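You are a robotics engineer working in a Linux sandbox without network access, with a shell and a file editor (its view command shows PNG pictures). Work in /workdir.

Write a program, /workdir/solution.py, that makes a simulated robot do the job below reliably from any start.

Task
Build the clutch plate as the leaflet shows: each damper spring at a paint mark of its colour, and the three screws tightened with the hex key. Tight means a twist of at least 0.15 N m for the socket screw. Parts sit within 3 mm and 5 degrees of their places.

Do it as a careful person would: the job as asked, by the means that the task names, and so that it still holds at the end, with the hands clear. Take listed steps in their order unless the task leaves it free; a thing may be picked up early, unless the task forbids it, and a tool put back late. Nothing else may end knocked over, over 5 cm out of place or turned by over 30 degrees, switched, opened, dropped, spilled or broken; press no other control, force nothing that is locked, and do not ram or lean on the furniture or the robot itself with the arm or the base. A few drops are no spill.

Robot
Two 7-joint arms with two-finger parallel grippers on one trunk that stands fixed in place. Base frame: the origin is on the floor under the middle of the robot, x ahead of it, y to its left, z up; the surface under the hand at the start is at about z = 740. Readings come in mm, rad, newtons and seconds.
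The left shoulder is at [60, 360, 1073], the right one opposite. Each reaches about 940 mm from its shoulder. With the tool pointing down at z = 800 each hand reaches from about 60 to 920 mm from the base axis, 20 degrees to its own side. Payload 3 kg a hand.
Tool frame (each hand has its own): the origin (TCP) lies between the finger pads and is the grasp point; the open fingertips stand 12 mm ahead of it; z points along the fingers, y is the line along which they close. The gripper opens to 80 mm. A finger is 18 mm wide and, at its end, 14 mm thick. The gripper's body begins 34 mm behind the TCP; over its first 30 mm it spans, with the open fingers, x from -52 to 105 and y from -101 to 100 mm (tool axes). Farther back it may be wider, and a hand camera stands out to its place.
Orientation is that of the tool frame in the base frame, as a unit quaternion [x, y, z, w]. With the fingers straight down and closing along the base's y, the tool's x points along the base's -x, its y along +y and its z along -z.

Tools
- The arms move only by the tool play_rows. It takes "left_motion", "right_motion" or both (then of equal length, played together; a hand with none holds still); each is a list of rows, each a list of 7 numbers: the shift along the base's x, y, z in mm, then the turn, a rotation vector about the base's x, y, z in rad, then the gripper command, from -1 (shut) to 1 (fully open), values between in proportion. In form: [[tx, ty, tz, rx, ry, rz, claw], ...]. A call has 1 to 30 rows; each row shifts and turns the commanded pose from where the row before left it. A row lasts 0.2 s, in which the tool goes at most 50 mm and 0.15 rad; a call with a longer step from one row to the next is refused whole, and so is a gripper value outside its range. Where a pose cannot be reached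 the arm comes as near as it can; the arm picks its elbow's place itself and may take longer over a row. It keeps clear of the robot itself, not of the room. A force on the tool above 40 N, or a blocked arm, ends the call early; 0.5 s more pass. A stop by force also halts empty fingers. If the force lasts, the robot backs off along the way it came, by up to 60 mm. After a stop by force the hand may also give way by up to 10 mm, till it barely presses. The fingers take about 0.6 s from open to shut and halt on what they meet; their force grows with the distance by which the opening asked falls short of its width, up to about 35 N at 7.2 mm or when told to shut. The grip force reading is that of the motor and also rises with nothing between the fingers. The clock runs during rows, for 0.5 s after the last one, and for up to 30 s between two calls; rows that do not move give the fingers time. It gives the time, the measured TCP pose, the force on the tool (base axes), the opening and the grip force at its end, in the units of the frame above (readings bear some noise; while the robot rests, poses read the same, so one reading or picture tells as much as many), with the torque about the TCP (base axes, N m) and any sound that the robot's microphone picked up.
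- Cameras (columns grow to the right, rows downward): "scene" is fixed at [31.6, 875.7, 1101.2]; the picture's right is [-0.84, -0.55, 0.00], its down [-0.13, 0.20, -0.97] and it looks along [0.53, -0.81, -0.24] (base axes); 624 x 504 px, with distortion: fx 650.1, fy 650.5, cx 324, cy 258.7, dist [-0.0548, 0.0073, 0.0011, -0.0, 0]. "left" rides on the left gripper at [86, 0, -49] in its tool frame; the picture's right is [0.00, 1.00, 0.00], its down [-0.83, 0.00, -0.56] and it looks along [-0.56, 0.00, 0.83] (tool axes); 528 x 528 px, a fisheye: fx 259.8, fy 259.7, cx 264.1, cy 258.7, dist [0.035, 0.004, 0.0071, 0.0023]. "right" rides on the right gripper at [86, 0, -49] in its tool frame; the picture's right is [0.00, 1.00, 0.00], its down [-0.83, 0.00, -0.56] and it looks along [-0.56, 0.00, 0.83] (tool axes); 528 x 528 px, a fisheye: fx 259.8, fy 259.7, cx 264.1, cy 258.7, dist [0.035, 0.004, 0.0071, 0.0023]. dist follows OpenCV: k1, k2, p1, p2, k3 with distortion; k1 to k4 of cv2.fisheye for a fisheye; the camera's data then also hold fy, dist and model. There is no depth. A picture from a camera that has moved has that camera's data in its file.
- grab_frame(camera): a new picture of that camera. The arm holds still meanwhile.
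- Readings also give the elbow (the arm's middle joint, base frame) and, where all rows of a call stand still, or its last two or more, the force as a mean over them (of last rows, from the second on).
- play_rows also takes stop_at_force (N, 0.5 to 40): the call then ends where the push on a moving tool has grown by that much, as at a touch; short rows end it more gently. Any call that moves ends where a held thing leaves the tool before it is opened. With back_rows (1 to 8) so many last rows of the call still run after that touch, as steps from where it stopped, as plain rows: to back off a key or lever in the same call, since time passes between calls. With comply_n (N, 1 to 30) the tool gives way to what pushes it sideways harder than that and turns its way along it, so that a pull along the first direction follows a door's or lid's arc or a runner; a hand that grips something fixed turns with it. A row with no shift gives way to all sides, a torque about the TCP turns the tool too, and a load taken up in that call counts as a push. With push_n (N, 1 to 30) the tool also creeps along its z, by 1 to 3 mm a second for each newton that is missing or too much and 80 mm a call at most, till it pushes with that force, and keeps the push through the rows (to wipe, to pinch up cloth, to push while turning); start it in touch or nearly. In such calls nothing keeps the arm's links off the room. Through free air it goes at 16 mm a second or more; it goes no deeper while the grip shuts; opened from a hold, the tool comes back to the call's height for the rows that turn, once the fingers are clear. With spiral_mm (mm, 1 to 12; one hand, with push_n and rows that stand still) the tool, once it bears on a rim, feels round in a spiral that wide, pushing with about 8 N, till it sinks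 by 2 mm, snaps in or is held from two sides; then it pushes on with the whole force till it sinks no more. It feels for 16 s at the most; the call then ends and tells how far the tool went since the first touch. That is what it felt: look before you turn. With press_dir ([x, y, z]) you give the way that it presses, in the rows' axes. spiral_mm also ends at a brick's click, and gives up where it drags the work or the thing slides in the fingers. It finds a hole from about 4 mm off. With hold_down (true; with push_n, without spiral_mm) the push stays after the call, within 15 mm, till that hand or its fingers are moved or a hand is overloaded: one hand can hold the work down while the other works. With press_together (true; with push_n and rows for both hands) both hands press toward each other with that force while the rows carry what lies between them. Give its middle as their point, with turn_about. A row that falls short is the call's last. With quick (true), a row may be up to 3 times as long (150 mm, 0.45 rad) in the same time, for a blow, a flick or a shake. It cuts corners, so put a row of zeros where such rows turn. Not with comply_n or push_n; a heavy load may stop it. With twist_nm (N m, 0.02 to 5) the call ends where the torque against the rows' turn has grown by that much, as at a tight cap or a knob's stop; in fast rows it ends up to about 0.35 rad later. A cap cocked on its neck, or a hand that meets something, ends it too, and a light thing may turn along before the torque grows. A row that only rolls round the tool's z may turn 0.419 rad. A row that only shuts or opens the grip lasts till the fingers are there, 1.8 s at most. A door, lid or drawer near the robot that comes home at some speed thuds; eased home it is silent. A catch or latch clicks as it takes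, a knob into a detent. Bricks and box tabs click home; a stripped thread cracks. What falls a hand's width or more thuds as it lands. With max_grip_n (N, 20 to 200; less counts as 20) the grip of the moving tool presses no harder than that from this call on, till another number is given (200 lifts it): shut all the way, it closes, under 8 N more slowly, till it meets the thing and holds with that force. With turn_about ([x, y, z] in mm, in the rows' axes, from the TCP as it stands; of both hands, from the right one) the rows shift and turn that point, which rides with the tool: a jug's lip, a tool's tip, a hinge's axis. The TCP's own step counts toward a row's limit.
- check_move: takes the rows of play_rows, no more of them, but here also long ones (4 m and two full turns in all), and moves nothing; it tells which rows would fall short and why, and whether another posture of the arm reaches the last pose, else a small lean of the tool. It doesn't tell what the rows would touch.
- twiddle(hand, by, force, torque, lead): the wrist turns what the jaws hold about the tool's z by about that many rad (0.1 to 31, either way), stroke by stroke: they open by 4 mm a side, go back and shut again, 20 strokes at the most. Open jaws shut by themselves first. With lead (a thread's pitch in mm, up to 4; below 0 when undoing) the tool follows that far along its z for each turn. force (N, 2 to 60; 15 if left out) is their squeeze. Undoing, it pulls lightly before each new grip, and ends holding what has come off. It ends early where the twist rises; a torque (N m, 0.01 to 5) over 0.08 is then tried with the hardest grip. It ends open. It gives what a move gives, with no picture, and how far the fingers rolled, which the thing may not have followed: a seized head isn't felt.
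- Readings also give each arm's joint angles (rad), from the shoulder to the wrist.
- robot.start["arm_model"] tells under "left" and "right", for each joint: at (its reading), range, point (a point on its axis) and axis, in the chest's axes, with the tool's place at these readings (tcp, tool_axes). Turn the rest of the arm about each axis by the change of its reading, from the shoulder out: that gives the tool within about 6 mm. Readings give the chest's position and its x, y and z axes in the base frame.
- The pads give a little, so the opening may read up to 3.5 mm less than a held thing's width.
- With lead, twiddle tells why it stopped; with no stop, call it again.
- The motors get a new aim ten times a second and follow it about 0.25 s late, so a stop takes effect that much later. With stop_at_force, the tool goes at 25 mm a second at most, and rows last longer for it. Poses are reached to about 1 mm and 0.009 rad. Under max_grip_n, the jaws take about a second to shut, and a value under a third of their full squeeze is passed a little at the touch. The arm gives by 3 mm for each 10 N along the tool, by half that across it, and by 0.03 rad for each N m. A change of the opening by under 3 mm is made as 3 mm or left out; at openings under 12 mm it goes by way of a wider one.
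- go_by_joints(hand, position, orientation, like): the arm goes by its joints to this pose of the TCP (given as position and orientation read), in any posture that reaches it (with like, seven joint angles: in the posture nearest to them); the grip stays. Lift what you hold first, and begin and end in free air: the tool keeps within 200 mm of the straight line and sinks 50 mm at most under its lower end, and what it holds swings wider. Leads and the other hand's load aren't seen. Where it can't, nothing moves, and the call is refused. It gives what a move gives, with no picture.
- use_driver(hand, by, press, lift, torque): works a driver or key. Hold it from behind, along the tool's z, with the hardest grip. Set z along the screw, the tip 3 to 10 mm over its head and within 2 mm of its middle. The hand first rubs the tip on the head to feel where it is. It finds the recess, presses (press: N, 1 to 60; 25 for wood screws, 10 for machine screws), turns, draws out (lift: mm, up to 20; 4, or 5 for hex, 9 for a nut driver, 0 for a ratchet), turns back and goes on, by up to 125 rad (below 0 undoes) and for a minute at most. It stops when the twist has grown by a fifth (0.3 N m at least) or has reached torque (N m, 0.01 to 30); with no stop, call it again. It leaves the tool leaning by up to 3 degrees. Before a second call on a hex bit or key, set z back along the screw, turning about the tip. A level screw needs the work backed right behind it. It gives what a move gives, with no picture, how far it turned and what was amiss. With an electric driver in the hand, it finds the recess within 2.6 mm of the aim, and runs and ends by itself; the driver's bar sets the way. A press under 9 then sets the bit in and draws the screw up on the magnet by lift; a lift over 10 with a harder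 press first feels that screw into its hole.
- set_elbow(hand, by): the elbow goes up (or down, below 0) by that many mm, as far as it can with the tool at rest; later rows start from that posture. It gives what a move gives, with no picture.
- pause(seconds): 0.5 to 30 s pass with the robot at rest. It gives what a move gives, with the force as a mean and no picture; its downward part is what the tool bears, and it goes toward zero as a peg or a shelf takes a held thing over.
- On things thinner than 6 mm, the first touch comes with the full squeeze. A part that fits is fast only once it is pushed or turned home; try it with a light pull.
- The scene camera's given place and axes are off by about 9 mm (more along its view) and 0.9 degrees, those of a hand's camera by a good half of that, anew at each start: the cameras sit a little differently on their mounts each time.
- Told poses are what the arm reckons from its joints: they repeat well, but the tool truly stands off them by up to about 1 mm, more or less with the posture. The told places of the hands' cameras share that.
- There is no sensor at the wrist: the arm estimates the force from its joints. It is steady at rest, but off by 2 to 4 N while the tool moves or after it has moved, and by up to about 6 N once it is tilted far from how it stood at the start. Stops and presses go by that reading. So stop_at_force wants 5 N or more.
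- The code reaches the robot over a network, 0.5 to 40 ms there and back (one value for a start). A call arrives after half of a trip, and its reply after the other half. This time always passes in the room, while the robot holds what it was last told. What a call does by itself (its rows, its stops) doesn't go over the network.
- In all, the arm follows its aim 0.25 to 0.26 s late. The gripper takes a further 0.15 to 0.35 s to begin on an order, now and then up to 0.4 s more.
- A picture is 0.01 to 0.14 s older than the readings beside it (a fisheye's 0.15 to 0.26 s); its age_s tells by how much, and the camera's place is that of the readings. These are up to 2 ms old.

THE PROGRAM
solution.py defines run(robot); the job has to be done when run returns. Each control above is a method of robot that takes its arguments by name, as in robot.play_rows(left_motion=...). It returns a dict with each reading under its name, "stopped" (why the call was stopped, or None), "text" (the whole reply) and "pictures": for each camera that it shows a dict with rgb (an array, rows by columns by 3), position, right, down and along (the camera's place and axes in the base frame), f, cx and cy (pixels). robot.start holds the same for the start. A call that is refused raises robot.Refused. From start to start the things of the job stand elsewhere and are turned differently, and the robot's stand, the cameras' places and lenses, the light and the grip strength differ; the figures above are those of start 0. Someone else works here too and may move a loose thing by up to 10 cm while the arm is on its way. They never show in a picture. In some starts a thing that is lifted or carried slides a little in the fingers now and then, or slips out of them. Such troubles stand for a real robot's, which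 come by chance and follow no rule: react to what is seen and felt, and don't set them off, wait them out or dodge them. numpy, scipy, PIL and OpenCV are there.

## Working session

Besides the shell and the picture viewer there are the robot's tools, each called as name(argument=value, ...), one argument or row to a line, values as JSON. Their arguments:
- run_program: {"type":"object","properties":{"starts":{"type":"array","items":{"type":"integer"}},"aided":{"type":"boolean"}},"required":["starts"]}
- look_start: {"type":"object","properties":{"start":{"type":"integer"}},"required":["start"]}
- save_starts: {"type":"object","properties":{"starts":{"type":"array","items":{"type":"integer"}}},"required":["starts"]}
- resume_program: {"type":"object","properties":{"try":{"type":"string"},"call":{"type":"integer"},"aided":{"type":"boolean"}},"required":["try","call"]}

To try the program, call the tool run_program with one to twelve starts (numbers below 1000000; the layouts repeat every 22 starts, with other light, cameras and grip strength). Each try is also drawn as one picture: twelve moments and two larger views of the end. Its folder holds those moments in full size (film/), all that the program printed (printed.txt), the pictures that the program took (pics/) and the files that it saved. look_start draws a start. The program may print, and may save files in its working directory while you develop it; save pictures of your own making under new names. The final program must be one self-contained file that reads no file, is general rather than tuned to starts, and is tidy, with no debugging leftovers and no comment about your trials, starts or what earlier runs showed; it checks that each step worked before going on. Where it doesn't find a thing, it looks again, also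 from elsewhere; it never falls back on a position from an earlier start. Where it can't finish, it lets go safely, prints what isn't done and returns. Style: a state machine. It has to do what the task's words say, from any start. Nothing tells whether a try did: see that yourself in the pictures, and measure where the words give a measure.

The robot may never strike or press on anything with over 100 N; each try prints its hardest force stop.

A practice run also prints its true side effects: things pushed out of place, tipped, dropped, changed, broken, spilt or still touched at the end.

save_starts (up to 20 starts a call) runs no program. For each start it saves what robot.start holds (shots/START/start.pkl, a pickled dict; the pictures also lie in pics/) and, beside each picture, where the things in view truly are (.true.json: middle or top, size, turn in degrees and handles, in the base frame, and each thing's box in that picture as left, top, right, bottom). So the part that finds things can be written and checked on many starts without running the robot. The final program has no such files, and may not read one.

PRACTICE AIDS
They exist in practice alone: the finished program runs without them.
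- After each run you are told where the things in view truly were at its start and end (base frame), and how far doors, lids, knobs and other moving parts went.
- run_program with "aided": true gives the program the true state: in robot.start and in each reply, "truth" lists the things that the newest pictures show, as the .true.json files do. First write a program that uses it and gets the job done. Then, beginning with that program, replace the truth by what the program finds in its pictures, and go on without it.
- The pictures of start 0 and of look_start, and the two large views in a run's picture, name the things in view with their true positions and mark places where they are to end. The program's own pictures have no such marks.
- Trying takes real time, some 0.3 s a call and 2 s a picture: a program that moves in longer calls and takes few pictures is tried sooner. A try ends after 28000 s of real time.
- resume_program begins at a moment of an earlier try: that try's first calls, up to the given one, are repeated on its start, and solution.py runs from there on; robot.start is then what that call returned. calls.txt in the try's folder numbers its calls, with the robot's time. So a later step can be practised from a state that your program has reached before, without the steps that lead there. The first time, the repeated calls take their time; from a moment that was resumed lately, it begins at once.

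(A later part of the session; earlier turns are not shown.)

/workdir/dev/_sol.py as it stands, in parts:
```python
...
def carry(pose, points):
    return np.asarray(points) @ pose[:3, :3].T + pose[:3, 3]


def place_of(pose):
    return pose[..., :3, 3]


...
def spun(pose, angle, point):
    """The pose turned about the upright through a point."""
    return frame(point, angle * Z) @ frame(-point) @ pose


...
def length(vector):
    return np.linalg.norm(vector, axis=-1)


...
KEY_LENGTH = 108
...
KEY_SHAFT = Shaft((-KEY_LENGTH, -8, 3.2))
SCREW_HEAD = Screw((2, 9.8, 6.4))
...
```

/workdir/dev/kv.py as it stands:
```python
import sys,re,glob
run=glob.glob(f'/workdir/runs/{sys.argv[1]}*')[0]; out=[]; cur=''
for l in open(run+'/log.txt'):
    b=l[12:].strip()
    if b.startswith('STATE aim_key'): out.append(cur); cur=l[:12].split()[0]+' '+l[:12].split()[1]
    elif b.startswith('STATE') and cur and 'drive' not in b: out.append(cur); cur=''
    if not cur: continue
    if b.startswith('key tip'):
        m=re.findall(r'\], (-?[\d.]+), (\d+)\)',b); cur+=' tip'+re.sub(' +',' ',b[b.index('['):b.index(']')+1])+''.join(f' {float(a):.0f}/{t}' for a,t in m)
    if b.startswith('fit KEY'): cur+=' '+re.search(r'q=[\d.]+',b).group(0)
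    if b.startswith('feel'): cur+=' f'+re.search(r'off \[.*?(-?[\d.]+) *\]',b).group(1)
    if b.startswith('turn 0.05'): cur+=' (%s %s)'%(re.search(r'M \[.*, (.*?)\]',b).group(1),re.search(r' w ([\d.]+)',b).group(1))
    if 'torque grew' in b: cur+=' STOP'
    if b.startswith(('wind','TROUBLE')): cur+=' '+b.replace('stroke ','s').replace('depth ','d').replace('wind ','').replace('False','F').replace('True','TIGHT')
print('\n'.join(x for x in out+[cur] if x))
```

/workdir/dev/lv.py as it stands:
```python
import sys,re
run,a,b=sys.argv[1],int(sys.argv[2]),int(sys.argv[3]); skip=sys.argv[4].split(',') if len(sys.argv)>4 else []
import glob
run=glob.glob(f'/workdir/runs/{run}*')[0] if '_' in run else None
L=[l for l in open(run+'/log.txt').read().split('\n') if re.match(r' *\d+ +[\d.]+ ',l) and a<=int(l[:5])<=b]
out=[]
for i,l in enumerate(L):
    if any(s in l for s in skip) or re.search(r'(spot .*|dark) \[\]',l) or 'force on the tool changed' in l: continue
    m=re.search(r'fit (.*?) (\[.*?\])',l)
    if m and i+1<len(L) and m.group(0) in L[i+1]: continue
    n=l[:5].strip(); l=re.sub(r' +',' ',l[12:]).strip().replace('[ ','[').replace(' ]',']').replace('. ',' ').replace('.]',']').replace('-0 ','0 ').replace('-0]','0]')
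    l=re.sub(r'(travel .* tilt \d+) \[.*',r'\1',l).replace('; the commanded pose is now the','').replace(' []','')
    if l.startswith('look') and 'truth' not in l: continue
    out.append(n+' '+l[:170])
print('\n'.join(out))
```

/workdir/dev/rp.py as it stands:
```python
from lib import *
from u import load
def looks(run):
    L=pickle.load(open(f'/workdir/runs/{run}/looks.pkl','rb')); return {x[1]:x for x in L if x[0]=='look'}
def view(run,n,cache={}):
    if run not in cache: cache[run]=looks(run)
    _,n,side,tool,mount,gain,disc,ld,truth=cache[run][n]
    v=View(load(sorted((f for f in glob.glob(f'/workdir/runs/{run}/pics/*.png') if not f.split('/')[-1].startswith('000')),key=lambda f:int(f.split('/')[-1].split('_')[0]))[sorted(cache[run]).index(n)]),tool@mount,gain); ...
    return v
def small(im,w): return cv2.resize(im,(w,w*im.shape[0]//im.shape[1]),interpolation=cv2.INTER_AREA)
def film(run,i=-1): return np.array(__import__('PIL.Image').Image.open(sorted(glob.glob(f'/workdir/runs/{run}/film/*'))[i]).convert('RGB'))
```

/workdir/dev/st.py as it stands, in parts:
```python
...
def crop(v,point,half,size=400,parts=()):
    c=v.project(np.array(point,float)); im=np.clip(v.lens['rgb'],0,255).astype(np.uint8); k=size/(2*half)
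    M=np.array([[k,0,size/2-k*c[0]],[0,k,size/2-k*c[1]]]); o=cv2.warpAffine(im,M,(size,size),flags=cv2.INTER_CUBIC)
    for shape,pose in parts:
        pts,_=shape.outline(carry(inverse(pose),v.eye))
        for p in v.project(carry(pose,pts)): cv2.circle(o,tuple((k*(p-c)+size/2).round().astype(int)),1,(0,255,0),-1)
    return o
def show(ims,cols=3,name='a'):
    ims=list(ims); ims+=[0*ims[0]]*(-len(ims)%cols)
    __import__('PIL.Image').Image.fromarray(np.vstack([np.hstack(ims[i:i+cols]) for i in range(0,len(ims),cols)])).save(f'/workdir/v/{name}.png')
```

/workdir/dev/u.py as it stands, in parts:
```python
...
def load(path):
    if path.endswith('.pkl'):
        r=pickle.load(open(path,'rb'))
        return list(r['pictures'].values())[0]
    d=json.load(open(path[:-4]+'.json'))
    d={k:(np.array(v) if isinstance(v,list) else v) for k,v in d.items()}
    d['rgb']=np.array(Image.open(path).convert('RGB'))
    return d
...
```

View /workdir/v/a.png

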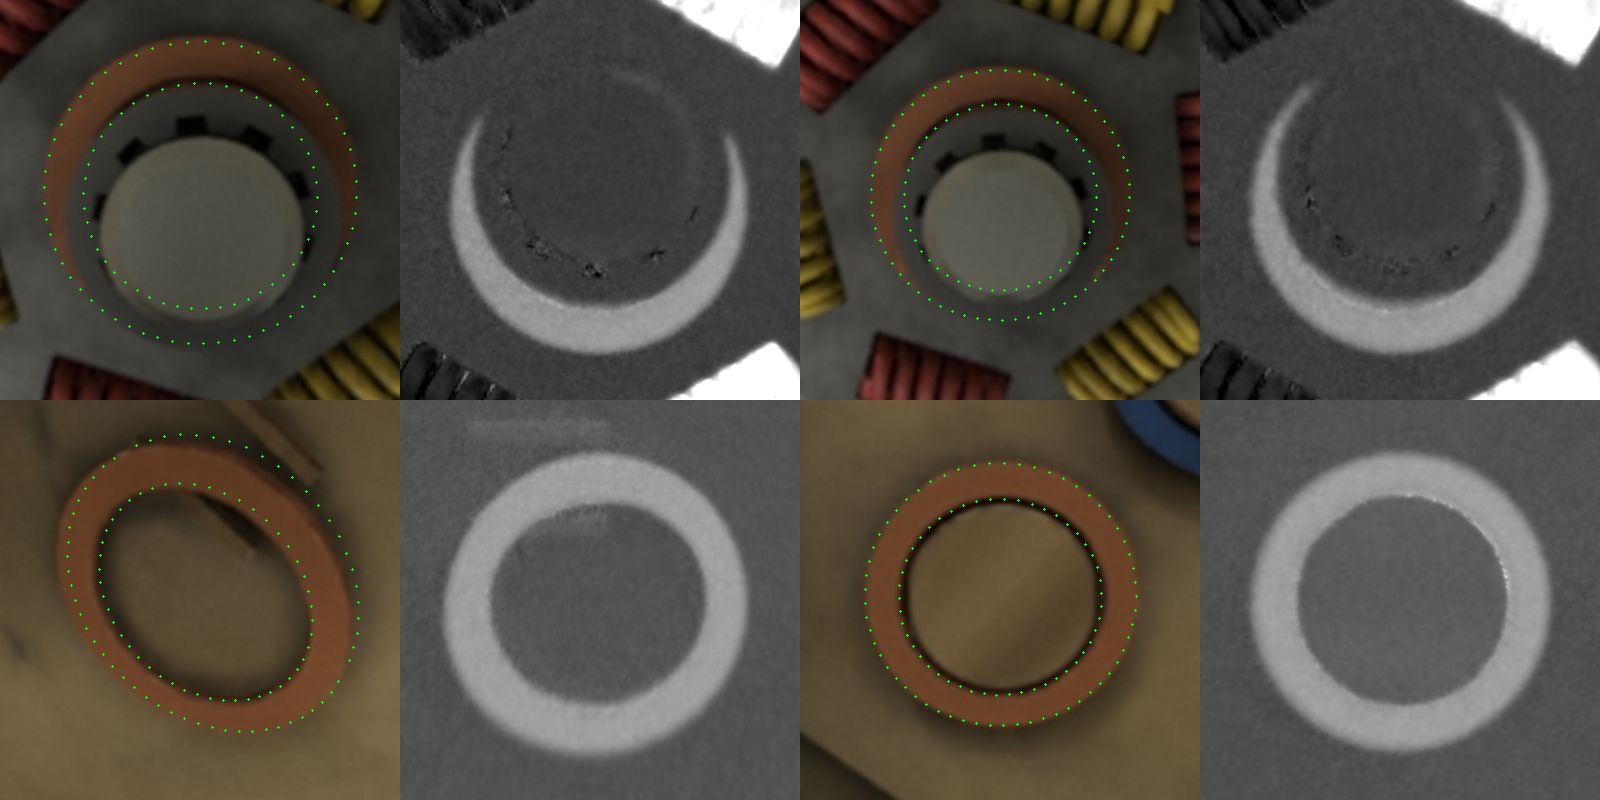

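```bash
cd /workdir && python3 dev/lv.py 021_start89 296 345 "grip,hardest" | cut -c1-200; echo; python3 dev/lv.py 021_start91 278 350 "grip,hardest" | cut -c1-200; python3 dev/kv.py 021_start91 | cut -c1-200
```

```text
296 fit yellow spring [296] q=0.75 [447.7 -27.4 785.1] d [0.8 0.4 0.8] deg [0 0 0.3]
296 STATE next_step friction washer 7
296 STATE find friction washer 7
297 travel right [426.8 -416 866.1] yaw 0 tilt 0
299 spot friction washer [(0.76, [372.0, -419.0])]
301 travel right [434.6 -458 816.1] yaw 30 tilt 0
306 travel right [406.8 -344 816.1] yaw 0 tilt 0
308 fit friction washer [299, 303, 308] q=0.59 [372.9 -419.8 763.3] d [0.1 0 0] deg [0 0 0]
308 fit friction washer [308] q=0.76 [372.9 -419.7 763.7] d [0 0.1 0.4] deg [0 0 0]
308 MISSED the friction washer cannot be grasped there
309 travel right [400 -360 1370] yaw 0 tilt 0
310 travel left [371.3 -356.3 857] yaw 90 tilt 0
312 spot friction washer [(0.76, [374.0, -419.0])]
314 travel left [393.6 -358.4 811.8] yaw 120 tilt 23
319 travel left [417.1 -348.2 807] yaw 0 tilt 0
321 fit friction washer [312, 316, 321] q=0.48 [373.4 -419.9 763.3] d [-0.1 0 0] deg [0 0 0]
321 fit friction washer [321] q=0.64 [373.3 -419 764.2] d [-0.2 0.9 0.9] deg [0 0 0]
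321 MISSED the friction washer cannot be grasped there
322 travel left [400 470 1250] yaw 0 tilt 0
323 travel right [402.3 -314.8 1005.1] yaw 0 tilt 0
325 spot friction washer [(0.72, [374.0, -422.0])]
325 spot preload ring [(0.93, [374.0, -346.0])]
325 spot cover [(0.81, [506.0, -338.0])]
326 travel right [532.6 -414.5 1005.1] yaw 0 tilt 0
328 spot friction washer [(0.72, [370.0, -420.0])]
328 spot preload ring [(0.93, [370.0, -344.0])]
328 spot cover [(0.82, [506.0, -338.0])]
329 travel right [352.7 -455 993.1] yaw 0 tilt 0
331 spot friction washer [(0.68, [380.0, -418.0])]
331 spot preload ring [(0.86, [380.0, -338.0])]
331 spot cover [(0.72, [516.0, -334.0])]
332 travel right [451.6 -74.7 1033.1] yaw 0 tilt 0
334 spot cover [(0.58, [449.0, -80.0])]
335 travel right [351.9 -175 1005.1] yaw 0 tilt 0
337 spot preload ring [(0.91, [375.0, -350.0])]
337 spot cover [(0.78, [507.0, -338.0])]
338 travel right [400 -360 1370] yaw 0 tilt 0
339 travel left [409.4 121 996] yaw 0 tilt 0
341 TROUBLE no friction washer is within reach
341 STATE recover friction washer 7
343 STATE find friction washer 7
344 travel left [400 470 1250] yaw 0 tilt 0
345 travel right [427.2 -415.8 866.1] yaw 0 tilt 0

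278 feel [311.8 512.5 764.9] off [-0.1 0 0.4] F [0.4, -2.0, 0.9] w 48.2
282 look left [312 512.4 795.1] w 35.0 truth-load [-1 0 0] y34.0 t141
282 STATE place yellow spring 8
285 REFUSED go_by_joints it found no way there; nothing moved
286 travel left [497.4 121.2 823] yaw -90 tilt 0
288 look left [497.6 121.8 822.9] w 35.0 truth-load [0.4 0.2 1.3] y0.0 t148
288 fit MARKS [288] q=0.27 [497.2 69.9 778.3] d [-0.2 0.7 0] deg [0 0 0]
290 feel [497.3 121.9 804.5] off [0.1 0 -0.2] F [1.6, 2.8, -0.6] w 35.0
292 STATE check yellow spring 8
294 travel left [497.4 121.3 818] yaw -90 tilt 0
295 feel [497.4 121.3 800] off [0.5 0 5.5] F [1.3, 2.1, -1.1] w 11.9
296 pat -0.5
300 travel left [491.9 64.9 863.8] yaw -90 tilt 0
302 fit yellow spring [302] q=0.82 [498.2 121.5 787.5] d [0.7 0.2 3.2] deg [0 0 0]
302 STATE next_step friction washer 7
302 STATE find friction washer 7
303 travel left [400 470 1250] yaw 0 tilt 0
305 travel right [425.6 -216.5 860.7] yaw 90 tilt 0
307 spot friction washer [(0.75, [424.0, -269.0])]
307 fit friction washer [307] q=0.55 [423.6 -269.8 763.3] d [-0.1 -1.1 0] deg [0 0 0]
307 aim friction washer [423.6 -269.8 763.3] axis [0 0] cost 5.8 hold 0 0 slant 0 truth [([423.0, -270.0, 761.0], 0)]
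307 STATE pick friction washer 7
311 travel right [423.6 -269.8 804.7] yaw 150 tilt 0
313 fit friction washer [307, 313] q=0.56 [423.4 -269.8 763.3] d [-0.1 0.2 0] deg [0 0 0]
313 fit friction washer [313] q=0.68 [423.8 -270.2 764.1] d [0.3 -0.4 0.8] deg [0 0 0]
313 aim friction washer [423.4 -269.8 763.3] axis [0 0] cost 5.7 hold 0 0 slant 0 truth [([423.0, -270.0, 761.0], 0)]
315 feel [423.4 -269.8 770.9] off [-0.1 -0.5 -0.7] F [1.5, -0.9, 2.1] w 67.7
319 look right [423.1 -270.4 799.9] w 57.1 truth-load [0.1 0.2 -0.9] y-90.0 t0
319 STATE place friction washer 7
319 TROUBLE the friction washer cannot be put in as it is held
319 STATE recover friction washer 7
324 travel right [457.4 280.4 777.3] yaw 140 tilt 0
326 look right [456.9 280.8 777.7] w 57.1 truth-load [0.3 -1 -1.7] y-100.0 t0
327 feel [457.4 280.4 758.3] off [-0.4 0.2 9.3] F [-2.1, 0.2, 2.7] w 57.1
329 STATE find friction washer 7
330 travel right [416.6 317.1 858] yaw 140 tilt 0
332 spot friction washer [(0.77, [457.0, 281.0])]
333 travel right [399.4 337.3 802.7] yaw -160 tilt 0
336 travel right [386 251.3 802.7] yaw 140 tilt 0
338 fit friction washer [332, 335, 338] q=0.30 [457.4 281.1 755.3] d [0 0 0] deg [0 0 0]
338 fit friction washer [338] q=0.34 [457.1 281 756.3] d [-0.3 -0.1 1] deg [0 0 0]
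338 aim friction washer [457.4 281.1 755.3] axis [1.7 0] cost 1.8 hold 0 0 slant 0 truth [([457.0, 280.0, 755.0], 3)]
338 STATE pick friction washer 7
340 travel right [457.4 281.1 796.7] yaw 142 tilt 0
342 fit friction washer [332, 335, 338, 342] q=0.26 [457.4 281.1 755.3] d [0 0 0] deg [0 0 0]
342 fit friction washer [342] q=0.22 [457.2 281.2 756.1] d [-0.2 0.1 0.8] deg [0 0 0]
342 MISSED the friction washer is not where it was seen
342 TROUBLE the friction washer is not where it was seen
342 STATE recover friction washer 7
344 STATE find friction washer 7
345 travel right [415.7 317.7 852.7] yaw 140 tilt 0
347 spot friction washer [(0.77, [458.0, 281.0])]
348 travel right [401.3 337.2 802.7] yaw -160 tilt 0
876 1198.9 f13.3 q=0.86 tip[ -1.1 20.6 109.8] 48/0 -67/0 -16/0 170/1 f4.9 F d0.8 s4.7 f4.
892 1223.7 f10.1 q=0.89 tip[ -1.4 20.9 109.8] 48/0 -67/0 -16/0 170/1 f5. F d0.4 s4.7 f4.
907 1243.6 f9.8 q=0.76 tip[ -1.4 21.3 109.5] 47/0 -67/0 -16/0 170/1 f5.2 F d0.3 s4.7 f3.3
922 1262.3 f10. q=0.93 tip[ -1.3 21. 109.7] 47/0 -67/0 -16/0 170/1 f5.2 F d0.6 s4.7 f4.4
937 1281.0 f10. q=0.90 tip[ -1.3 20.9 109.7] 47/0 -67/0 -16/0 170/1 f4.8 F d2.0 s4.7 f2.9
952 1299.2 f10. q=0.89 tip[ -1.4 21.4 109.6] 52/0 -67/0 -16/0 170/1 f4.8 F d1.5 s4.7 f3.1
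967 1318.3 f9.9 q=0.89 tip[ -1.6 21.7 109.5] 52/0 -67/0 -16/0 170/1 f4.3 F d2.1 s4.7 f2.9
982 1336.9 f9.9 q=0.85 tip[ -1.8 22.2 109.3] 51/0 -67/0 -16/0 170/1 f4.8 F d1.9 s4.7 f3.1
997 1355.6 f9.9 q=0.93 tip[ -2. 21.8 109.3] 51/0 -67/0 -16/0 170/0 f4.9 F d0.8 s4.7 f4.1
1012 1374.1 f10.2 q=0.92 tip[ -1.2 21. 109.7] 51/0 -67/0 -16/0 170/1 f3.9 F d1.0 s4.7 f3.1
1027 1393.2 f10.1 q=0.90 tip[ -1.5 21. 109.8] 56/0 -67/0 -16/0 170/1 f4.8 F d1.1 s4.7 f3.8
1042 1411.8 f9.8 q=0.86 tip[ -1.5 21.2 109.6] 56/0 -67/0 -16/0 170/1 f5.2 F d0.8 s4.7 f4.2
1057 1430.4 f10. q=0.87 tip[ -1.5 21.4 109.6] 56/0 -67/0 -16/0 170/1 f5. F d0.9 s4.7 f4.
1072 1449.2 f10.1 q=0.92 tip[ -1.4 21. 109.7] 56/0 -67/0 -16/0 170/1 f5.1 F d0.8 s4.7 f4.2
1087 1467.9 f10. q=0.86 tip[ -1.3 20.9 109.7] 56/0 -67/0 -16/0 170/1 f5. F d-0.2 s4.7 f3.
1102 1486.9 f9.8 q=0.88 tip[ -1.3 20.9 109.5] 56/0 -67/0 -16/0 170/1 f5. F d1.0 s4.7 f4.
1117 1505.7 f10.3 q=0.82 tip[ -1.6 21.4 109.7] 56/0 -67/0 -16/0 170/1 f4.9 F d0.9 s4.7 f4.
1132 1524.4 f9.8 q=0.82 tip[ -1.6 21.5 109.5] 56/0 -67/0 -16/0 170/1 f5. F d1.2 s4.7 f3.
1147 1543.1 f10.1 q=0.92 tip[ -2.1 22.1 109.5] 56/0 -67/0 -16/0 170/1 f4.7 F d0.9 s4.7 f2.5
1162 1561.9 f9.8 q=0.90 tip[ -2.1 22.5 109.2] 56/0 -67/0 -16/0 170/1 f4.8 F d-0.0 s4.7 f3.
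1177 1580.7 TROUBLE the screw does not get tight
```

```bash
cd /workdir && python3 dev/lv.py 021_start91 870 940 "grip,hardest" | cut -c1-220; for s in 88 107 109; do echo == $s; python3 dev/kv.py 021_start$s | sed 's/ [-0-9]*\/[0-9]*//g' | cut -c1-200; done
```

```text
870 fit hex key [865, 870] q=0.67 [353.3 -279.6 860.3] d [0 -0.1 0] deg [0 0 0]
870 fit hex key [870] q=0.79 [353.1 -281.2 858.8] d [-0.2 -1.6 -1.5] deg [0 0 0]
870 aim hex key [353.3 -279.6 860.3] axis [89.8 0] cost 5.3 hold 7 0.7 slant 10 truth
872 feel [353.3 -279.6 860.3] off [-0.2 -0.1 -0.3] F [-0.4, -0.8, 1.6] w 34.0
876 look right [353.2 -279.3 905.2] w 14.5 truth-load [0.9 -0.8 -52.8] y-90.0 t1
876 fit KEY_SHAFT [876] q=0.74 [353.1 -279.2 904.8] d [0 0 0] deg [0 -0.2 -1]
876 key tip in tool [-0.3 20 106.5] [([532.0, 9.0, 794.0], 48.0, 0), ([427.0, 70.0, 794.0], -67.0, 0), ([532.0, 131.0, 793.0], -16.0, 0), ([354.0, -280.0, 852.0], -90.0, 1)]
876 STATE aim_key hex key 1
880 travel right [548 22.1 925.2] yaw 170 tilt 11
882 feel [548 22.1 893.2] off [0 -0.9 13.3] F [-1.2, 1.7, 5.5] w 14.5
885 look right [548.5 22.7 910.2] w 14.5 truth-load [-0.6 0.2 -50.5] y170.0 t1
885 fit KEY_SHAFT [885] q=0.86 [548.6 22.8 906.5] d [0 0 0] deg [0 -0.4 0]
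885 key tip in tool [-1.1 20.6 109.8] [([532.0, 9.0, 794.0], 48.0, 0), ([427.0, 70.0, 794.0], -67.0, 0), ([532.0, 131.0, 793.0], -16.0, 0), ([548.0, 23.0, 856.0], 170.0, 1)]
885 fit SCREW_HEAD [885] q=0.90 [533.4 10 794.8] d [0.7 0 0] deg [0 0 0]
888 feel [533.3 9.9 910.6] off [0.3 0.8 4.9] F [0.6, -1.7, 2.7] w 14.5
888 STATE drive hex key 1
889 turn 1.3 off [-0.5 -0.6 0] z 915.8 F [-1.2, -0.6, -0.3] M [0.21, -0.03, 0.14] w 14.5 q7 -0.86 True
889 wind False depth 0.8 stroke 4.7
890 feel [534.2 10 911.6] off [-0.5 -0.3 4] F [-1.0, 0.1, -0.2] w 14.5
891 turn -0.12 off [-0.1 0 0] z 915.6 F [0.9, 0.1, 3.1] M [0.05, 0.1, 0.08] w 14.5 q7 -1.0 True
892 STATE aim_key hex key 1
895 travel right [548 22.1 928.5] yaw 170 tilt 11
897 feel [548 22.1 896.5] off [0.5 0 10.1] F [-0.3, 1.3, 2.6] w 14.5
900 look right [548 21.6 910.3] w 14.5 truth-load [-0.1 -0.7 -49.5] y170.0 t1
900 fit KEY_SHAFT [900] q=0.89 [548.1 21.7 906.5] d [0 0 0] deg [0 -0.1 -0.2]
900 key tip in tool [-1.4 20.9 109.8] [([532.0, 9.0, 794.0], 48.0, 0), ([427.0, 70.0, 794.0], -67.0, 0), ([532.0, 131.0, 793.0], -16.0, 0), ([548.0, 21.0, 857.0], 170.0, 1)]
900 fit SCREW_HEAD [900] q=0.86 [533.4 9.5 794.8] d [0.7 -0.5 0] deg [0 0 0]
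903 feel [533.2 9.4 910.6] off [0.4 -0.1 5] F [0.2, -1.5, 3.6] w 14.5
903 STATE drive hex key 1
904 turn 1.3 off [-0.4 0.1 0] z 916.2 F [0.2, -1.8, 2.3] M [0.26, 0.0, 0.16] w 14.5 q7 -0.85 True
904 wind False depth 0.4 stroke 4.7
905 feel [533.3 9.2 911.6] off [-0.1 0.3 4] F [0.6, -1.8, 3.6] w 14.5
906 turn -0.12 off [-0.1 -0.1 0] z 915.6 F [1.7, -1.1, 3.6] M [0.06, 0.34, 0.13] w 14.5 q7 -0.98 True
907 STATE aim_key hex key 1
910 travel right [547.9 22 928.6] yaw 170 tilt 11
912 feel [547.9 22 896.6] off [0.3 0.1 9.8] F [0.2, -0.6, 4.0] w 14.5
915 look right [547.2 21.7 910.4] w 14.5 truth-load [-0.3 -0.7 -49.8] y170.0 t1
915 fit KEY_SHAFT [915] q=0.76 [547.3 21.7 906.8] d [0 0 0] deg [0 0 -0.2]
915 key tip in tool [-1.4 21.3 109.5] [([532.0, 9.0, 794.0], 47.0, 0), ([427.0, 70.0, 794.0], -67.0, 0), ([532.0, 131.0, 793.0], -16.0, 0), ([547.0, 21.0, 857.0], 170.0, 1)]
915 fit SCREW_HEAD [915] q=0.94 [533.5 9.7 794.8] d [0.8 -0.3 0] deg [0 0 0]
918 feel [534.3 9.6 910.4] off [-0.3 -1.1 5.2] F [0.2, 0.9, 4.5] w 14.5
918 STATE drive hex key 1
919 turn 1.3 off [0.3 0.6 0] z 916.1 F [-0.1, -0.8, 0.1] M [0.2, 0.01, -0.06] w 14.5 q7 -0.85 True
919 wind False depth 0.3 stroke 4.7
920 feel [533.2 9.8 911.4] off [-0.3 0.9 3.3] F [-0.4, -0.9, 1.6] w 14.5
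921 turn -0.12 off [0.4 -0.1 0.5] z 915.2 F [1.8, -0.1, 2.4] M [0.35, 0.24, 0.12] w 14.5 q7 -0.98 True
922 STATE aim_key hex key 1
925 travel right [547.9 22 928.4] yaw 170 tilt 11
927 feel [547.9 22 896.4] off [0.9 -0.6 10] F [1.9, -0.5, 4.0] w 14.5
930 look right [547.7 21.7 910.2] w 14.5 truth-load [-0.8 0.2 -49.5] y170.0 t1
930 fit KEY_SHAFT [930] q=0.93 [547.8 21.8 906.5] d [0 0 0] deg [0 0 0.2]
930 key tip in tool [-1.3 21 109.7] [([532.0, 9.0, 794.0], 47.0, 0), ([427.0, 70.0, 794.0], -67.0, 0), ([532.0, 131.0, 793.0], -16.0, 0), ([547.0, 22.0, 857.0], 170.0, 1)]
930 fit SCREW_HEAD [930] q=0.90 [533.8 9.5 794.8] d [1.1 -0.4 0] deg [0 0 0]
933 feel [534.6 9.5 910.5] off [-0.2 0.2 5.2] F [1.4, -1.8, 2.6] w 14.5
933 STATE drive hex key 1
934 turn 1.3 off [-0.5 -0.2 0] z 915.9 F [-1.7, -0.3, 1.7] M [0.06, -0.23, -0.01] w 14.5 q7 -0.85 True
934 wind False depth 0.6 stroke 4.7
935 feel [534.8 9.8 911.5] off [-0.5 -0.2 4.4] F [-1.8, -0.8, 1.8] w 14.5
936 turn -0.12 off [-0.1 0.1 -0.1] z 915.8 F [-1.8, -1.6, 0.3] M [0.19, -0.23, 0.04] w 14.5 q7 -0.98 True
937 STATE aim_key hex key 1
940 travel right [547.9 22 928.5] yaw 170 tilt 11
== 88
854 1158.0 f10.4 q=0.82 tip[ -1.5 0.4 108.2] f0.9 F d5.5 s4.9 F d6.5 s4.9
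871 1190.5 f9.6 q=0.91 tip[ -1.1 0.8 107.8] f5.6 F d0.6 s4.9 f4.4
887 1214.9 f9.8 q=0.89 tip[ -1.5 0.6 107.6] f4.7 F d5.2 s4.9 STOP STOP TIGHT d6.6 s4.9
904 1239.8 f8.1 q=0.38 q=0.89 tip[ -3.3 10.1 105.5] f4.2 F d5.6 s4.7 F d6.7 s4.7
920 1270.9 f9.3 q=0.43 q=0.91 tip[ -2.6 16.9 104.6] f4. F d5.8 s4.9 STOP TIGHT d6.3 s4.9
937 1304.0 f9.3 q=0.89 tip[ -4.9 18. 104.3] f5.1 F d0.8 s4.7 f4.2
952 1326.4 f9.5 q=0.91 tip[ -5.1 18.5 104.2] f5.1 F d0.9 s4.7 f4.1
967 1345.7 f9.4 q=0.97 tip[ -5. 18.5 104.2] f5. F d0.8 s4.7 f4.2
982 1364.4 f9.3 q=0.95 tip[ -5. 18.9 104.1] f5.2 F d0.7 s4.7 f4.3
997 1382.8 f9.5 q=0.90 tip[ -4.8 19.5 104. ] f5.2 F d0.6 s4.7 f4.4
1012 1401.3 f9.7 q=0.93 tip[ -4.6 20.1 103.9] f5.2 F d0.8 s4.7 f3.5
1027 1420.2 f9.5 q=0.92 tip[ -4.5 21.6 103.6] f5. F d1.6 s4.7 f3.4
1042 1439.0 f9.7 q=0.83 tip[ -5. 21.9 103.4] f4.9 F d1.7 s4.7 f3.3
1057 1457.8 f9.5 q=0.84 tip[ -5.5 22.1 103.4] f4.1 F d5.4 s4.7 F d6.2 s4.7
1073 1483.6 f9.8 q=0.90 tip[ -6.4 22.6 103.2] f5.5 F d0.5 s4.7 f4.5
1089 1508.7 f9.7 q=0.92 tip[ -7. 22.6 103.1] f4.3 F d5.4 s4.7 STOP STOP TIGHT d6.1 s4.7
== 107
706 954.3 f10. q=0.81 tip[ -1.4 0.6 108.1] f6.1 F d4.7 s4.9 F d5.4 s4.9
723 988.3 f10.4 q=0.79 tip[ -1.8 0.3 108.5] f5.9 F d0.2 s4.9 f4.8
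739 1013.3 f9.9 q=0.88 tip[ -1.3 0.6 108.4] f5.9 F d3.7 s4.9 f-0. F d5.7 s4.9
756 1040.0 f10.8 q=0.20 q=0.81 tip[ -2. 8.3 108.9] f6.3 STOP F d4.3 s4.9 STOP TIGHT d3.9 s4.9
773 1068.4 f11. q=0.91 tip[ -2.6 10. 109.7] f5.5 F d1.3 s4.7 f3.7
788 1088.0 f10. q=0.97 tip[ -3.3 10.4 109.7] f5.2 F d2.1 s4.7 f0.5 F d4.8 s4.7
805 1114.5 f10.5 q=0.22 q=0.86 tip[ -4. 17.6 109.3] f5.8 F d4.1 s4.7 STOP STOP F d4.6 s4.7
824 1152.4 f9.9 q=0.90 tip[ -5.2 17.8 109.1] f4.6 STOP TIGHT d2.9 s4.7
840 1176.5 f10.3 q=0.87 tip[ -6.3 17.3 109.5] f5.7 F d5.4 s4.7 STOP STOP F d6.0 s4.7
859 1207.5 f10. q=0.84 tip[ -7.2 17.6 109.4] f4.8 F d4.2 s4.7 STOP STOP TIGHT d5.1 s4.7
== 109
737 1000.2 f10.1 q=0.95 tip[ -0.9 0.4 107.8] f5.9 F d1.6 s4.7 f0. F d5.6 s4.7
755 1033.3 f9.9 q=0.87 tip[ -2.7 -0.1 107.7] f5.3 F d2.8 s4.7 f0.4 STOP STOP TIGHT d5.7 s4.7
774 1063.3 f9.1 q=0.84 tip[ -3.5 -0.4 106.8] f5.8 F d0.2 s4.5 f4.7
789 1082.6 f9.6 q=0.81 tip[ -3.2 0. 106.4] f1.3 F d5.1 s4.5 F d5.7 s4.5
805 1107.8 f10.2 q=0.75 tip[ -3.6 0.1 106.6] f4.7 F d3.1 s4.5 f1.8 STOP STOP TIGHT d3.6 s4.5
824 1136.7 f9.7 q=0.84 tip[ -3.7 0.3 106.3] f1.2 F d5.1 s4.5 F d5.7 s4.5
840 1163.4 f9.9 q=0.90 tip[ -4.1 0.3 106.3] f4.7 STOP TIGHT d2.3 s4.5
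```

```bash
cd /workdir && grep -l "spiral_mm" runs/*/solution.py | cut -d/ -f2 | tr '\n' ' '; echo; grep -l "use_driver" runs/*/solution.py | cut -d/ -f2 | tr '\n' ' '; echo; grep -h "use_driver" runs/*/log.txt runs/*/printed.txt 2>/dev/null | cut -c1-330 | head -30; grep -h -i "spiral\|felt round\|since the first touch" runs/*/log.txt runs/*/printed.txt 2>/dev/null | cut -c1-300 | head -20
```

```text
008_start0 
use_driver ['clock: 423.6', 'right_position: [475.7, 68.4, 914.7]', 'right_orientation: [0.418, 0.908, 0.0, 0.001]', 'right_ft_force: [-0.1, 1.1, -1.3]', 'right_moment: [-0.23, -0.09, -0.23]', 'right_width: 14.6', 'right_gripper_force: 35.3', 'hardest press of base, trunk or arm so far: 172 N', 'stops so far: 2, the hardest at 4
```

```bash
cd /workdir/dev && cat > t55.py <<'E'
from st import *
ims=[]
for run,n in (('021_start91',900),('021_start91',930),('021_start91',1065),('021_start88',975),('021_start88',862),('021_start88',1005),('021_start107',781),('021_start109',782)):
    L=pickle.load(open(f'/workdir/runs/{run}/looks.pkl','rb'))
    F=[x for x in L if x[0]=='fit' and x[2]==[n]]
    if not F: print('no',run,n); continue
    v=view(run,n); sh=[x for x in F if x[1]=='KEY_SHAFT'][-1][4]; sc=[x for x in F if x[1]=='SCREW_HEAD'][-1][4]
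    tip=carry(sh,-KEY_LENGTH*X)
    v.lens=dict(v.lens,rgb=255*(v.lens['rgb']/255.)**0.55)
    ims.append(crop(v,(tip+place_of(sc)+10*Z)/2,40,400,[(KEY_SHAFT,sh),(SCREW_HEAD,sc)]))
show(ims,4)
E
python3 t55.py
```

```text
no 021_start88 862
```

View /workdir/v/a.png

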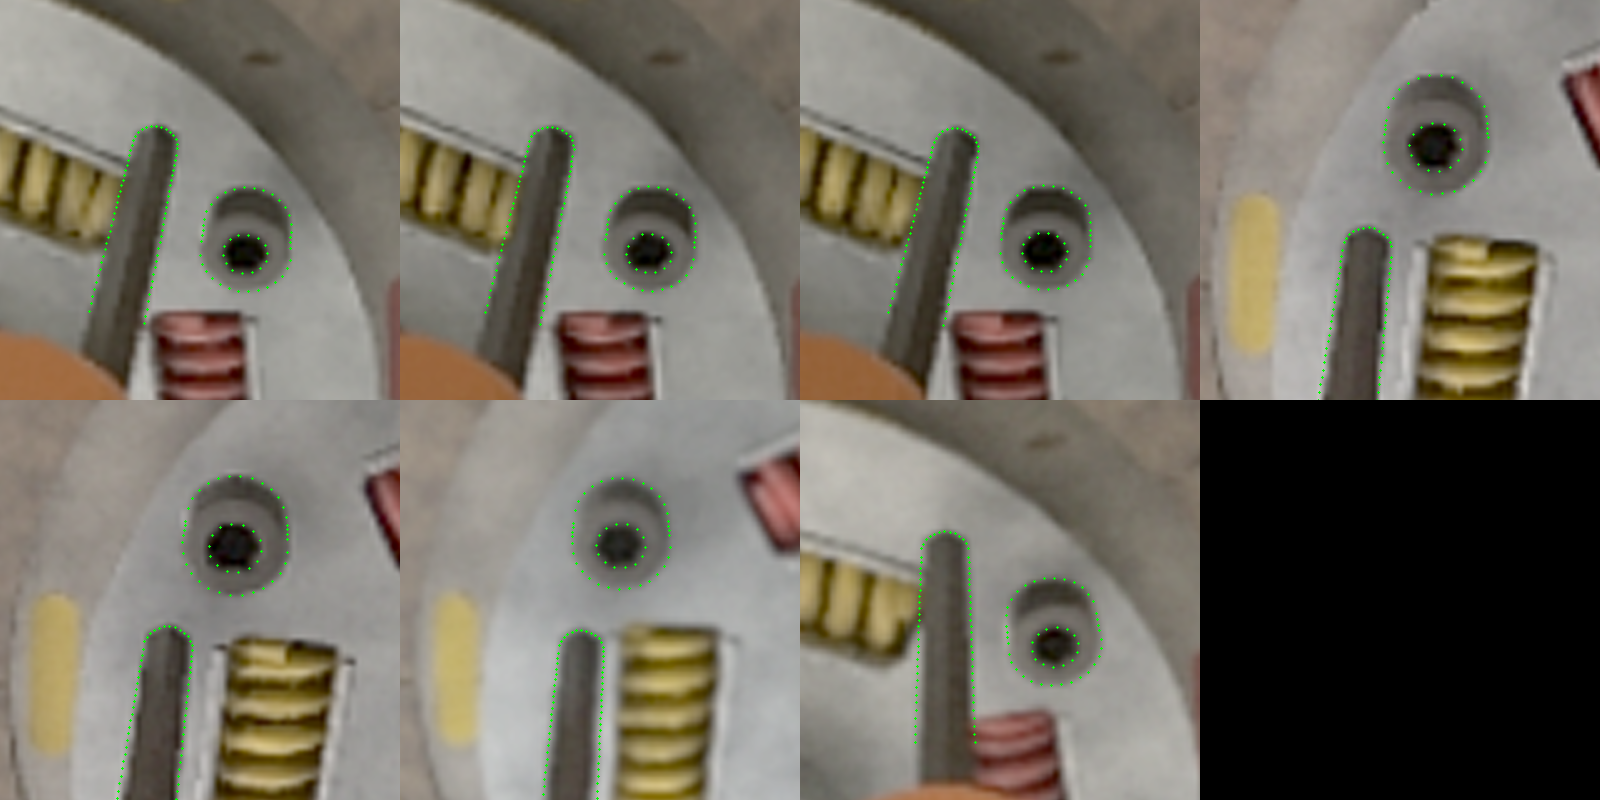

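```bash
cd /workdir/dev && cat > t56.py <<'E'
from st import *
for run in ('021_start91','021_start88','021_start107','021_start109'):
    L=pickle.load(open(f'/workdir/runs/{run}/looks.pkl','rb')); K=looks(run); prev=None
    print(run)
    for n,x in K.items():
        F=[f for f in L if f[0]=='fit' and f[2]==[n]]
        sc=[f for f in F if f[1]=='SCREW_HEAD']; sh=[f for f in F if f[1]=='KEY_SHAFT']
        if not(sc and sh): continue
        tool,disc,held=x[3],x[6],x[7][1]
        told=carry(tool@held,-KEY_LENGTH*Z); axis=(tool@held)[:3,2]
        s0=sc[-1][3]; bes=min((place_of(spun(s0,a,place_of(disc))) for a in(-.28,.28)),key=lambda p:length((p-told)[:2]))
        T=min((t for t in x[8] if t['name']=='socket screw'),key=lambda t:length(t['centre']-place_of(s0)))
        k=[t for t in x[8] if t['name']=='long hex key'][0]
        seen=carry(sh[-1][4],-KEY_LENGTH*X); mid=carry(sh[-1][4],-50*X)
        print(n,'tip-cmd',(told-bes)[:2],'z%.1f'%told[2],'tilt',(axis[:2]*1000).round(),'screw-true',place_of(sc[-1][4])-T['centre'],'key-true',mid-k['centre'])
E
python3 t56.py
```

```text
021_start91
885 tip-cmd [0.81 0.69] z798.5 tilt [-3. -0.] screw-true [1.42 0.95 0.83] key-true [ 0.36 -0.12  0.47]
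900 tip-cmd [ 0.2  -0.49] z798.5 tilt [-1.  0.] screw-true [1.37 0.46 0.83] key-true [ 0.05  0.52 -0.51]
915 tip-cmd [-0.48 -0.9 ] z798.8 tilt [-2.  5.] screw-true [1.52 0.67 0.83] key-true [ 0.41  0.28 -0.2 ]
930 tip-cmd [ 0.02 -0.01] z798.5 tilt [-2. -3.] screw-true [1.78 0.53 0.83] key-true [ 0.98  0.11 -0.45]
945 tip-cmd [-1.01 -0.03] z798.7 tilt [2. 5.] screw-true [1.   0.69 0.83] key-true [ 0.2   0.4  -0.31]
960 tip-cmd [0.26 0.15] z798.2 tilt [-1. -3.] screw-true [1.31 0.69 0.83] key-true [ 0.18 -0.11  0.18]
975 tip-cmd [-0.37 -0.34] z798.7 tilt [1. 4.] screw-true [1.33 0.5  0.83] key-true [ 0.68 -0.13 -0.34]
990 tip-cmd [-0.2  -0.64] z798.6 tilt [-0.  0.] screw-true [1.18 0.42 0.83] key-true [-0.3   0.27 -0.36]
1005 tip-cmd [-0.44  0.06] z798.7 tilt [ 0. -1.] screw-true [1.16 0.51 0.83] key-true [ 0.57  0.24 -0.3 ]
1020 tip-cmd [-0.65  0.63] z798.8 tilt [4. 1.] screw-true [1.09 0.45 0.83] key-true [ 0.07  0.18 -0.23]
1035 tip-cmd [ 0.22 -0.45] z798.5 tilt [-2.  0.] screw-true [1.31 0.49 0.83] key-true [ 0.   -0.28 -0.52]
1050 tip-cmd [-0.85 -0.45] z798.5 tilt [1. 1.] screw-true [1.57 0.33 0.83] key-true [ 0.28 -0.44 -0.5 ]
1065 tip-cmd [-0.73 -0.39] z798.5 tilt [-1.  4.] screw-true [1.29 0.79 0.83] key-true [ 0.22 -0.12 -0.53]
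1080 tip-cmd [-0.16  0.03] z798.9 tilt [-2. -2.] screw-true [0.97 0.67 0.83] key-true [-0.12  0.21 -0.11]
1095 tip-cmd [-0.45 -1.39] z798.5 tilt [4. 3.] screw-true [1.68 0.75 0.83] key-true [ 0.84 -0.08 -0.51]
1110 tip-cmd [ 0.61 -1.26] z799.0 tilt [-6.  5.] screw-true [1.24 0.61 0.83] key-true [ 0.36  0.16 -0.02]
1125 tip-cmd [ 0.22 -0.89] z798.4 tilt [-1.  1.] screw-true [1.29 0.37 0.83] key-true [ 0.    0.13 -0.61]
1140 tip-cmd [ 0.15 -0.96] z798.6 tilt [-4.  1.] screw-true [1.47 0.51 0.83] key-true [-0.06  0.12 -0.4 ]
1155 tip-cmd [0.1  0.31] z798.2 tilt [-6. -3.] screw-true [1.55 0.65 0.83] key-true [0.58 0.03 0.17]
1170 tip-cmd [-0.51 -0.11] z799.1 tilt [-1. -3.] screw-true [1.19 0.52 0.83] key-true [ 0.46 -0.36  0.08]
021_start88
863 tip-cmd [0.12 0.19] z798.8 tilt [-4. -4.] screw-true [ 0.13 -0.14  0.38] key-true [ 0.    0.02 -0.22]
880 tip-cmd [ 0.46 -0.6 ] z798.9 tilt [-1.  2.] screw-true [ 0.31 -0.2   0.48] key-true [-0.   -0.48 -0.12]
895 tip-cmd [-0.63 -0.13] z798.9 tilt [-3.  4.] screw-true [0.4  0.03 0.48] key-true [ 0.41 -0.56 -0.12]
912 tip-cmd [-0.72 -0.02] z798.5 tilt [ 1. -1.] screw-true [ 0.68 -0.46  0.57] key-true [-0.26 -0.3  -0.3 ]
929 tip-cmd [-0.82 -0.12] z798.7 tilt [-0.  0.] screw-true [ 0.51 -0.56  0.71] key-true [-0.43 -0.91 -0.19]
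945 tip-cmd [0.84 0.48] z798.8 tilt [-4. -2.] screw-true [ 0.45 -1.24  0.32] key-true [-0.52 -0.38 -0.18]
960 tip-cmd [ 0.12 -0.12] z798.6 tilt [-2. -1.] screw-true [ 0.57 -1.31  0.32] key-true [-0.14 -0.7  -0.37]
975 tip-cmd [-0.11 -0.08] z798.8 tilt [ 0. -4.] screw-true [ 0.72 -0.88  0.32] key-true [-0.09  0.44 -0.16]
990 tip-cmd [ 0.07 -1.01] z798.8 tilt [-2.  7.] screw-true [ 0.66 -1.17  0.32] key-true [-0.06 -0.08 -0.23]
1005 tip-cmd [-0.26 -0.05] z798.5 tilt [-1. -6.] screw-true [ 0.47 -1.24  0.32] key-true [-0.28  0.07 -0.52]
1020 tip-cmd [ 0.21 -0.04] z798.1 tilt [-5. -2.] screw-true [ 0.63 -0.97  0.32] key-true [-0.   0.3 -0.9]
1035 tip-cmd [ 0.22 -0.04] z798.4 tilt [-2.  1.] screw-true [ 0.49 -1.02  0.32] key-true [ 0.11  0.02 -0.58]
1050 tip-cmd [-0.45 -0.21] z798.6 tilt [-0. -0.] screw-true [ 0.63 -1.49  0.32] key-true [ 0.29 -0.65 -0.37]
1065 tip-cmd [-0.28 -0.23] z798.7 tilt [0. 2.] screw-true [ 0.57 -1.31  0.32] key-true [-0.51 -0.47 -0.35]
1082 tip-cmd [ 0.03 -0.81] z798.2 tilt [-1.  4.] screw-true [ 0.66 -1.25  0.46] key-true [ 0.51 -0.11  0.17]
1097 tip-cmd [-0.18 -0.52] z798.4 tilt [2. 1.] screw-true [ 0.58 -0.91  0.46] key-true [ 0.62  0.33 -0.61]
021_start107
715 tip-cmd [-0.21 -1.69] z799.0 tilt [-3.  7.] screw-true [-0.13  0.19  0.52] key-true [-0.05 -0.48 -0.02]
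732 tip-cmd [0.15 0.31] z798.4 tilt [-1. -4.] screw-true [ 0.01  0.28 -0.38] key-true [-0.77  0.17 -0.6 ]
747 tip-cmd [-0.26 -0.36] z798.9 tilt [-3.  1.] screw-true [-0.05  0.13 -0.38] key-true [-0.82 -0.5  -0.11]
765 tip-cmd [-0.95 -0.49] z798.7 tilt [4. 2.] screw-true [-0.04  0.97 -0.27] key-true [-0.62  0.05 -0.17]
781 tip-cmd [-0.36 -0.9 ] z798.5 tilt [-0.  1.] screw-true [ 0.24 -0.66  0.67] key-true [-0.71  0.08  0.48]
796 tip-cmd [0.32 0.56] z798.5 tilt [ 0. -2.] screw-true [ 0.03 -0.73  0.67] key-true [-1.01 -0.05 -0.46]
814 tip-cmd [-0.29 -0.61] z798.8 tilt [ 2. -0.] screw-true [ 0.17 -0.82  0.81] key-true [-0.54 -0.27 -0.11]
833 tip-cmd [-0.03  0.18] z798.8 tilt [-1. -2.] screw-true [ 0.31 -0.63 -0.04] key-true [-0.67 -0.41 -0.21]
848 tip-cmd [-0.27 -0.11] z798.7 tilt [-0.  3.] screw-true [ 0.06 -0.26  0.43] key-true [-1.01 -0.64 -0.33]
868 tip-cmd [ 0.67 -0.54] z798.5 tilt [-5. -1.] screw-true [ 0.07 -0.49  0.57] key-true [-0.27 -0.7  -0.46]
021_start109
746 tip-cmd [-0.32 -1.52] z798.9 tilt [-2.  6.] screw-true [ 0.6   0.34 -0.05] key-true [-0.42  0.84 -0.13]
764 tip-cmd [-0.64  0.68] z799.0 tilt [ 1. -3.] screw-true [0.72 0.63 0.09] key-true [-0.47  0.76 -0.01]
782 tip-cmd [-0.03 -0.27] z798.6 tilt [-0.  7.] screw-true [ 0.76  0.68 -0.14] key-true [-0.51  0.55 -0.41]
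797 tip-cmd [-0.37 -0.02] z798.9 tilt [2. 2.] screw-true [ 0.62  1.01 -0.14] key-true [-0.34  1.13 -0.12]
814 tip-cmd [-0.96  0.36] z798.6 tilt [ 0. -2.] screw-true [0.96 1.1  0.04] key-true [-0.27  0.53 -0.35]
832 tip-cmd [0.49 0.12] z798.3 tilt [ 2. -2.] screw-true [ 1.1   0.85 -0.19] key-true [-0.22  1.17  0.29]
849 tip-cmd [-0.57 -0.32] z798.7 tilt [0. 3.] screw-true [ 0.76  0.9  -0.01] key-true [-0.53  1.04 -0.34]
```

```bash
cd /workdir && grep -h "use_driver" runs/008_start0/log.txt runs/008_start0/printed.txt 2>/dev/null | cut -c1-1200; grep -n "use_driver" -B12 -A12 runs/008_start0/solution.py | head -90; grep -B2 -A2 use_driver runs/008_start0/calls.txt
```

```text
use_driver ['clock: 423.6', 'right_position: [475.7, 68.4, 914.7]', 'right_orientation: [0.418, 0.908, 0.0, 0.001]', 'right_ft_force: [-0.1, 1.1, -1.3]', 'right_moment: [-0.23, -0.09, -0.23]', 'right_width: 14.6', 'right_gripper_force: 35.3', 'hardest press of base, trunk or arm so far: 172 N', 'stops so far: 2, the hardest at 40 N', 'turned: 4.032'] ['stopped', 'text', 'clock', 'hardest press of base, trunk or arm so far', 'stops so far', 'turned', 'truth', 'pictures']
106-    CR=np.array([546.2,69.6])
107-    a.jk(h,[404.3,-158.3,850],D(20)); a.grip(h,26)
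108-    a.fine(h,[404.3,-158.3,790],D(20)); a.truth(h,'screw','k0')
109-    a.go(h,[404.3,-158.3,778.5],step=5); a.grip(h,0); a.dz(h,16); a.dz(h,60,step=30); a.truth(h,'screw','k1')
110-    P=CR+[-70,0]
111-    a.jk(h,[*P,870],D(20)); a.fine(h,[*P,825],D(20)); a.truth(h,'screw','k2')
112-    a.dz(h,-12,step=1.5,stop_at_force=6); a.truth(h,'screw','k3'); print(a.last['right_position'])
113-    a.call(h,'twiddle',hand=h,by=6.3,force=15,lead=1.25); a.claw[h]=a.last['right_width']/40-1; a.truth(h,'screw','k4')
114-    a.grip(h,26); a.dz(h,50,step=20); a.truth(h,'screw','k5')
115-    a.jk(h,[402.3,-280.3,930],D(90)); a.grip(h,40); a.fine(h,[402.3,-280.3,890],D(90)); a.truth(h,'key','k6')
116-    a.go(h,[402.3,-280.3,860],step=10); a.grip(h,0); a.dz(h,50,step=8); a.dz(h,60,step=30); a.truth(h,'key','k7')
117-    a.jk(h,[*P,970],D(0)); a.fine(h,[*P,812+108+6],D(0)); a.truth(h,'screw','k8')
118:    a.call(h,'use_driver',hand=h,by=80,press=10,lift=5,torque=0.5); a.truth(h,'screw','k9')
279 369.0 s play_rows
280 369.0 s grab_frame
281 423.6 s use_driver
282 423.6 s grab_frame
```

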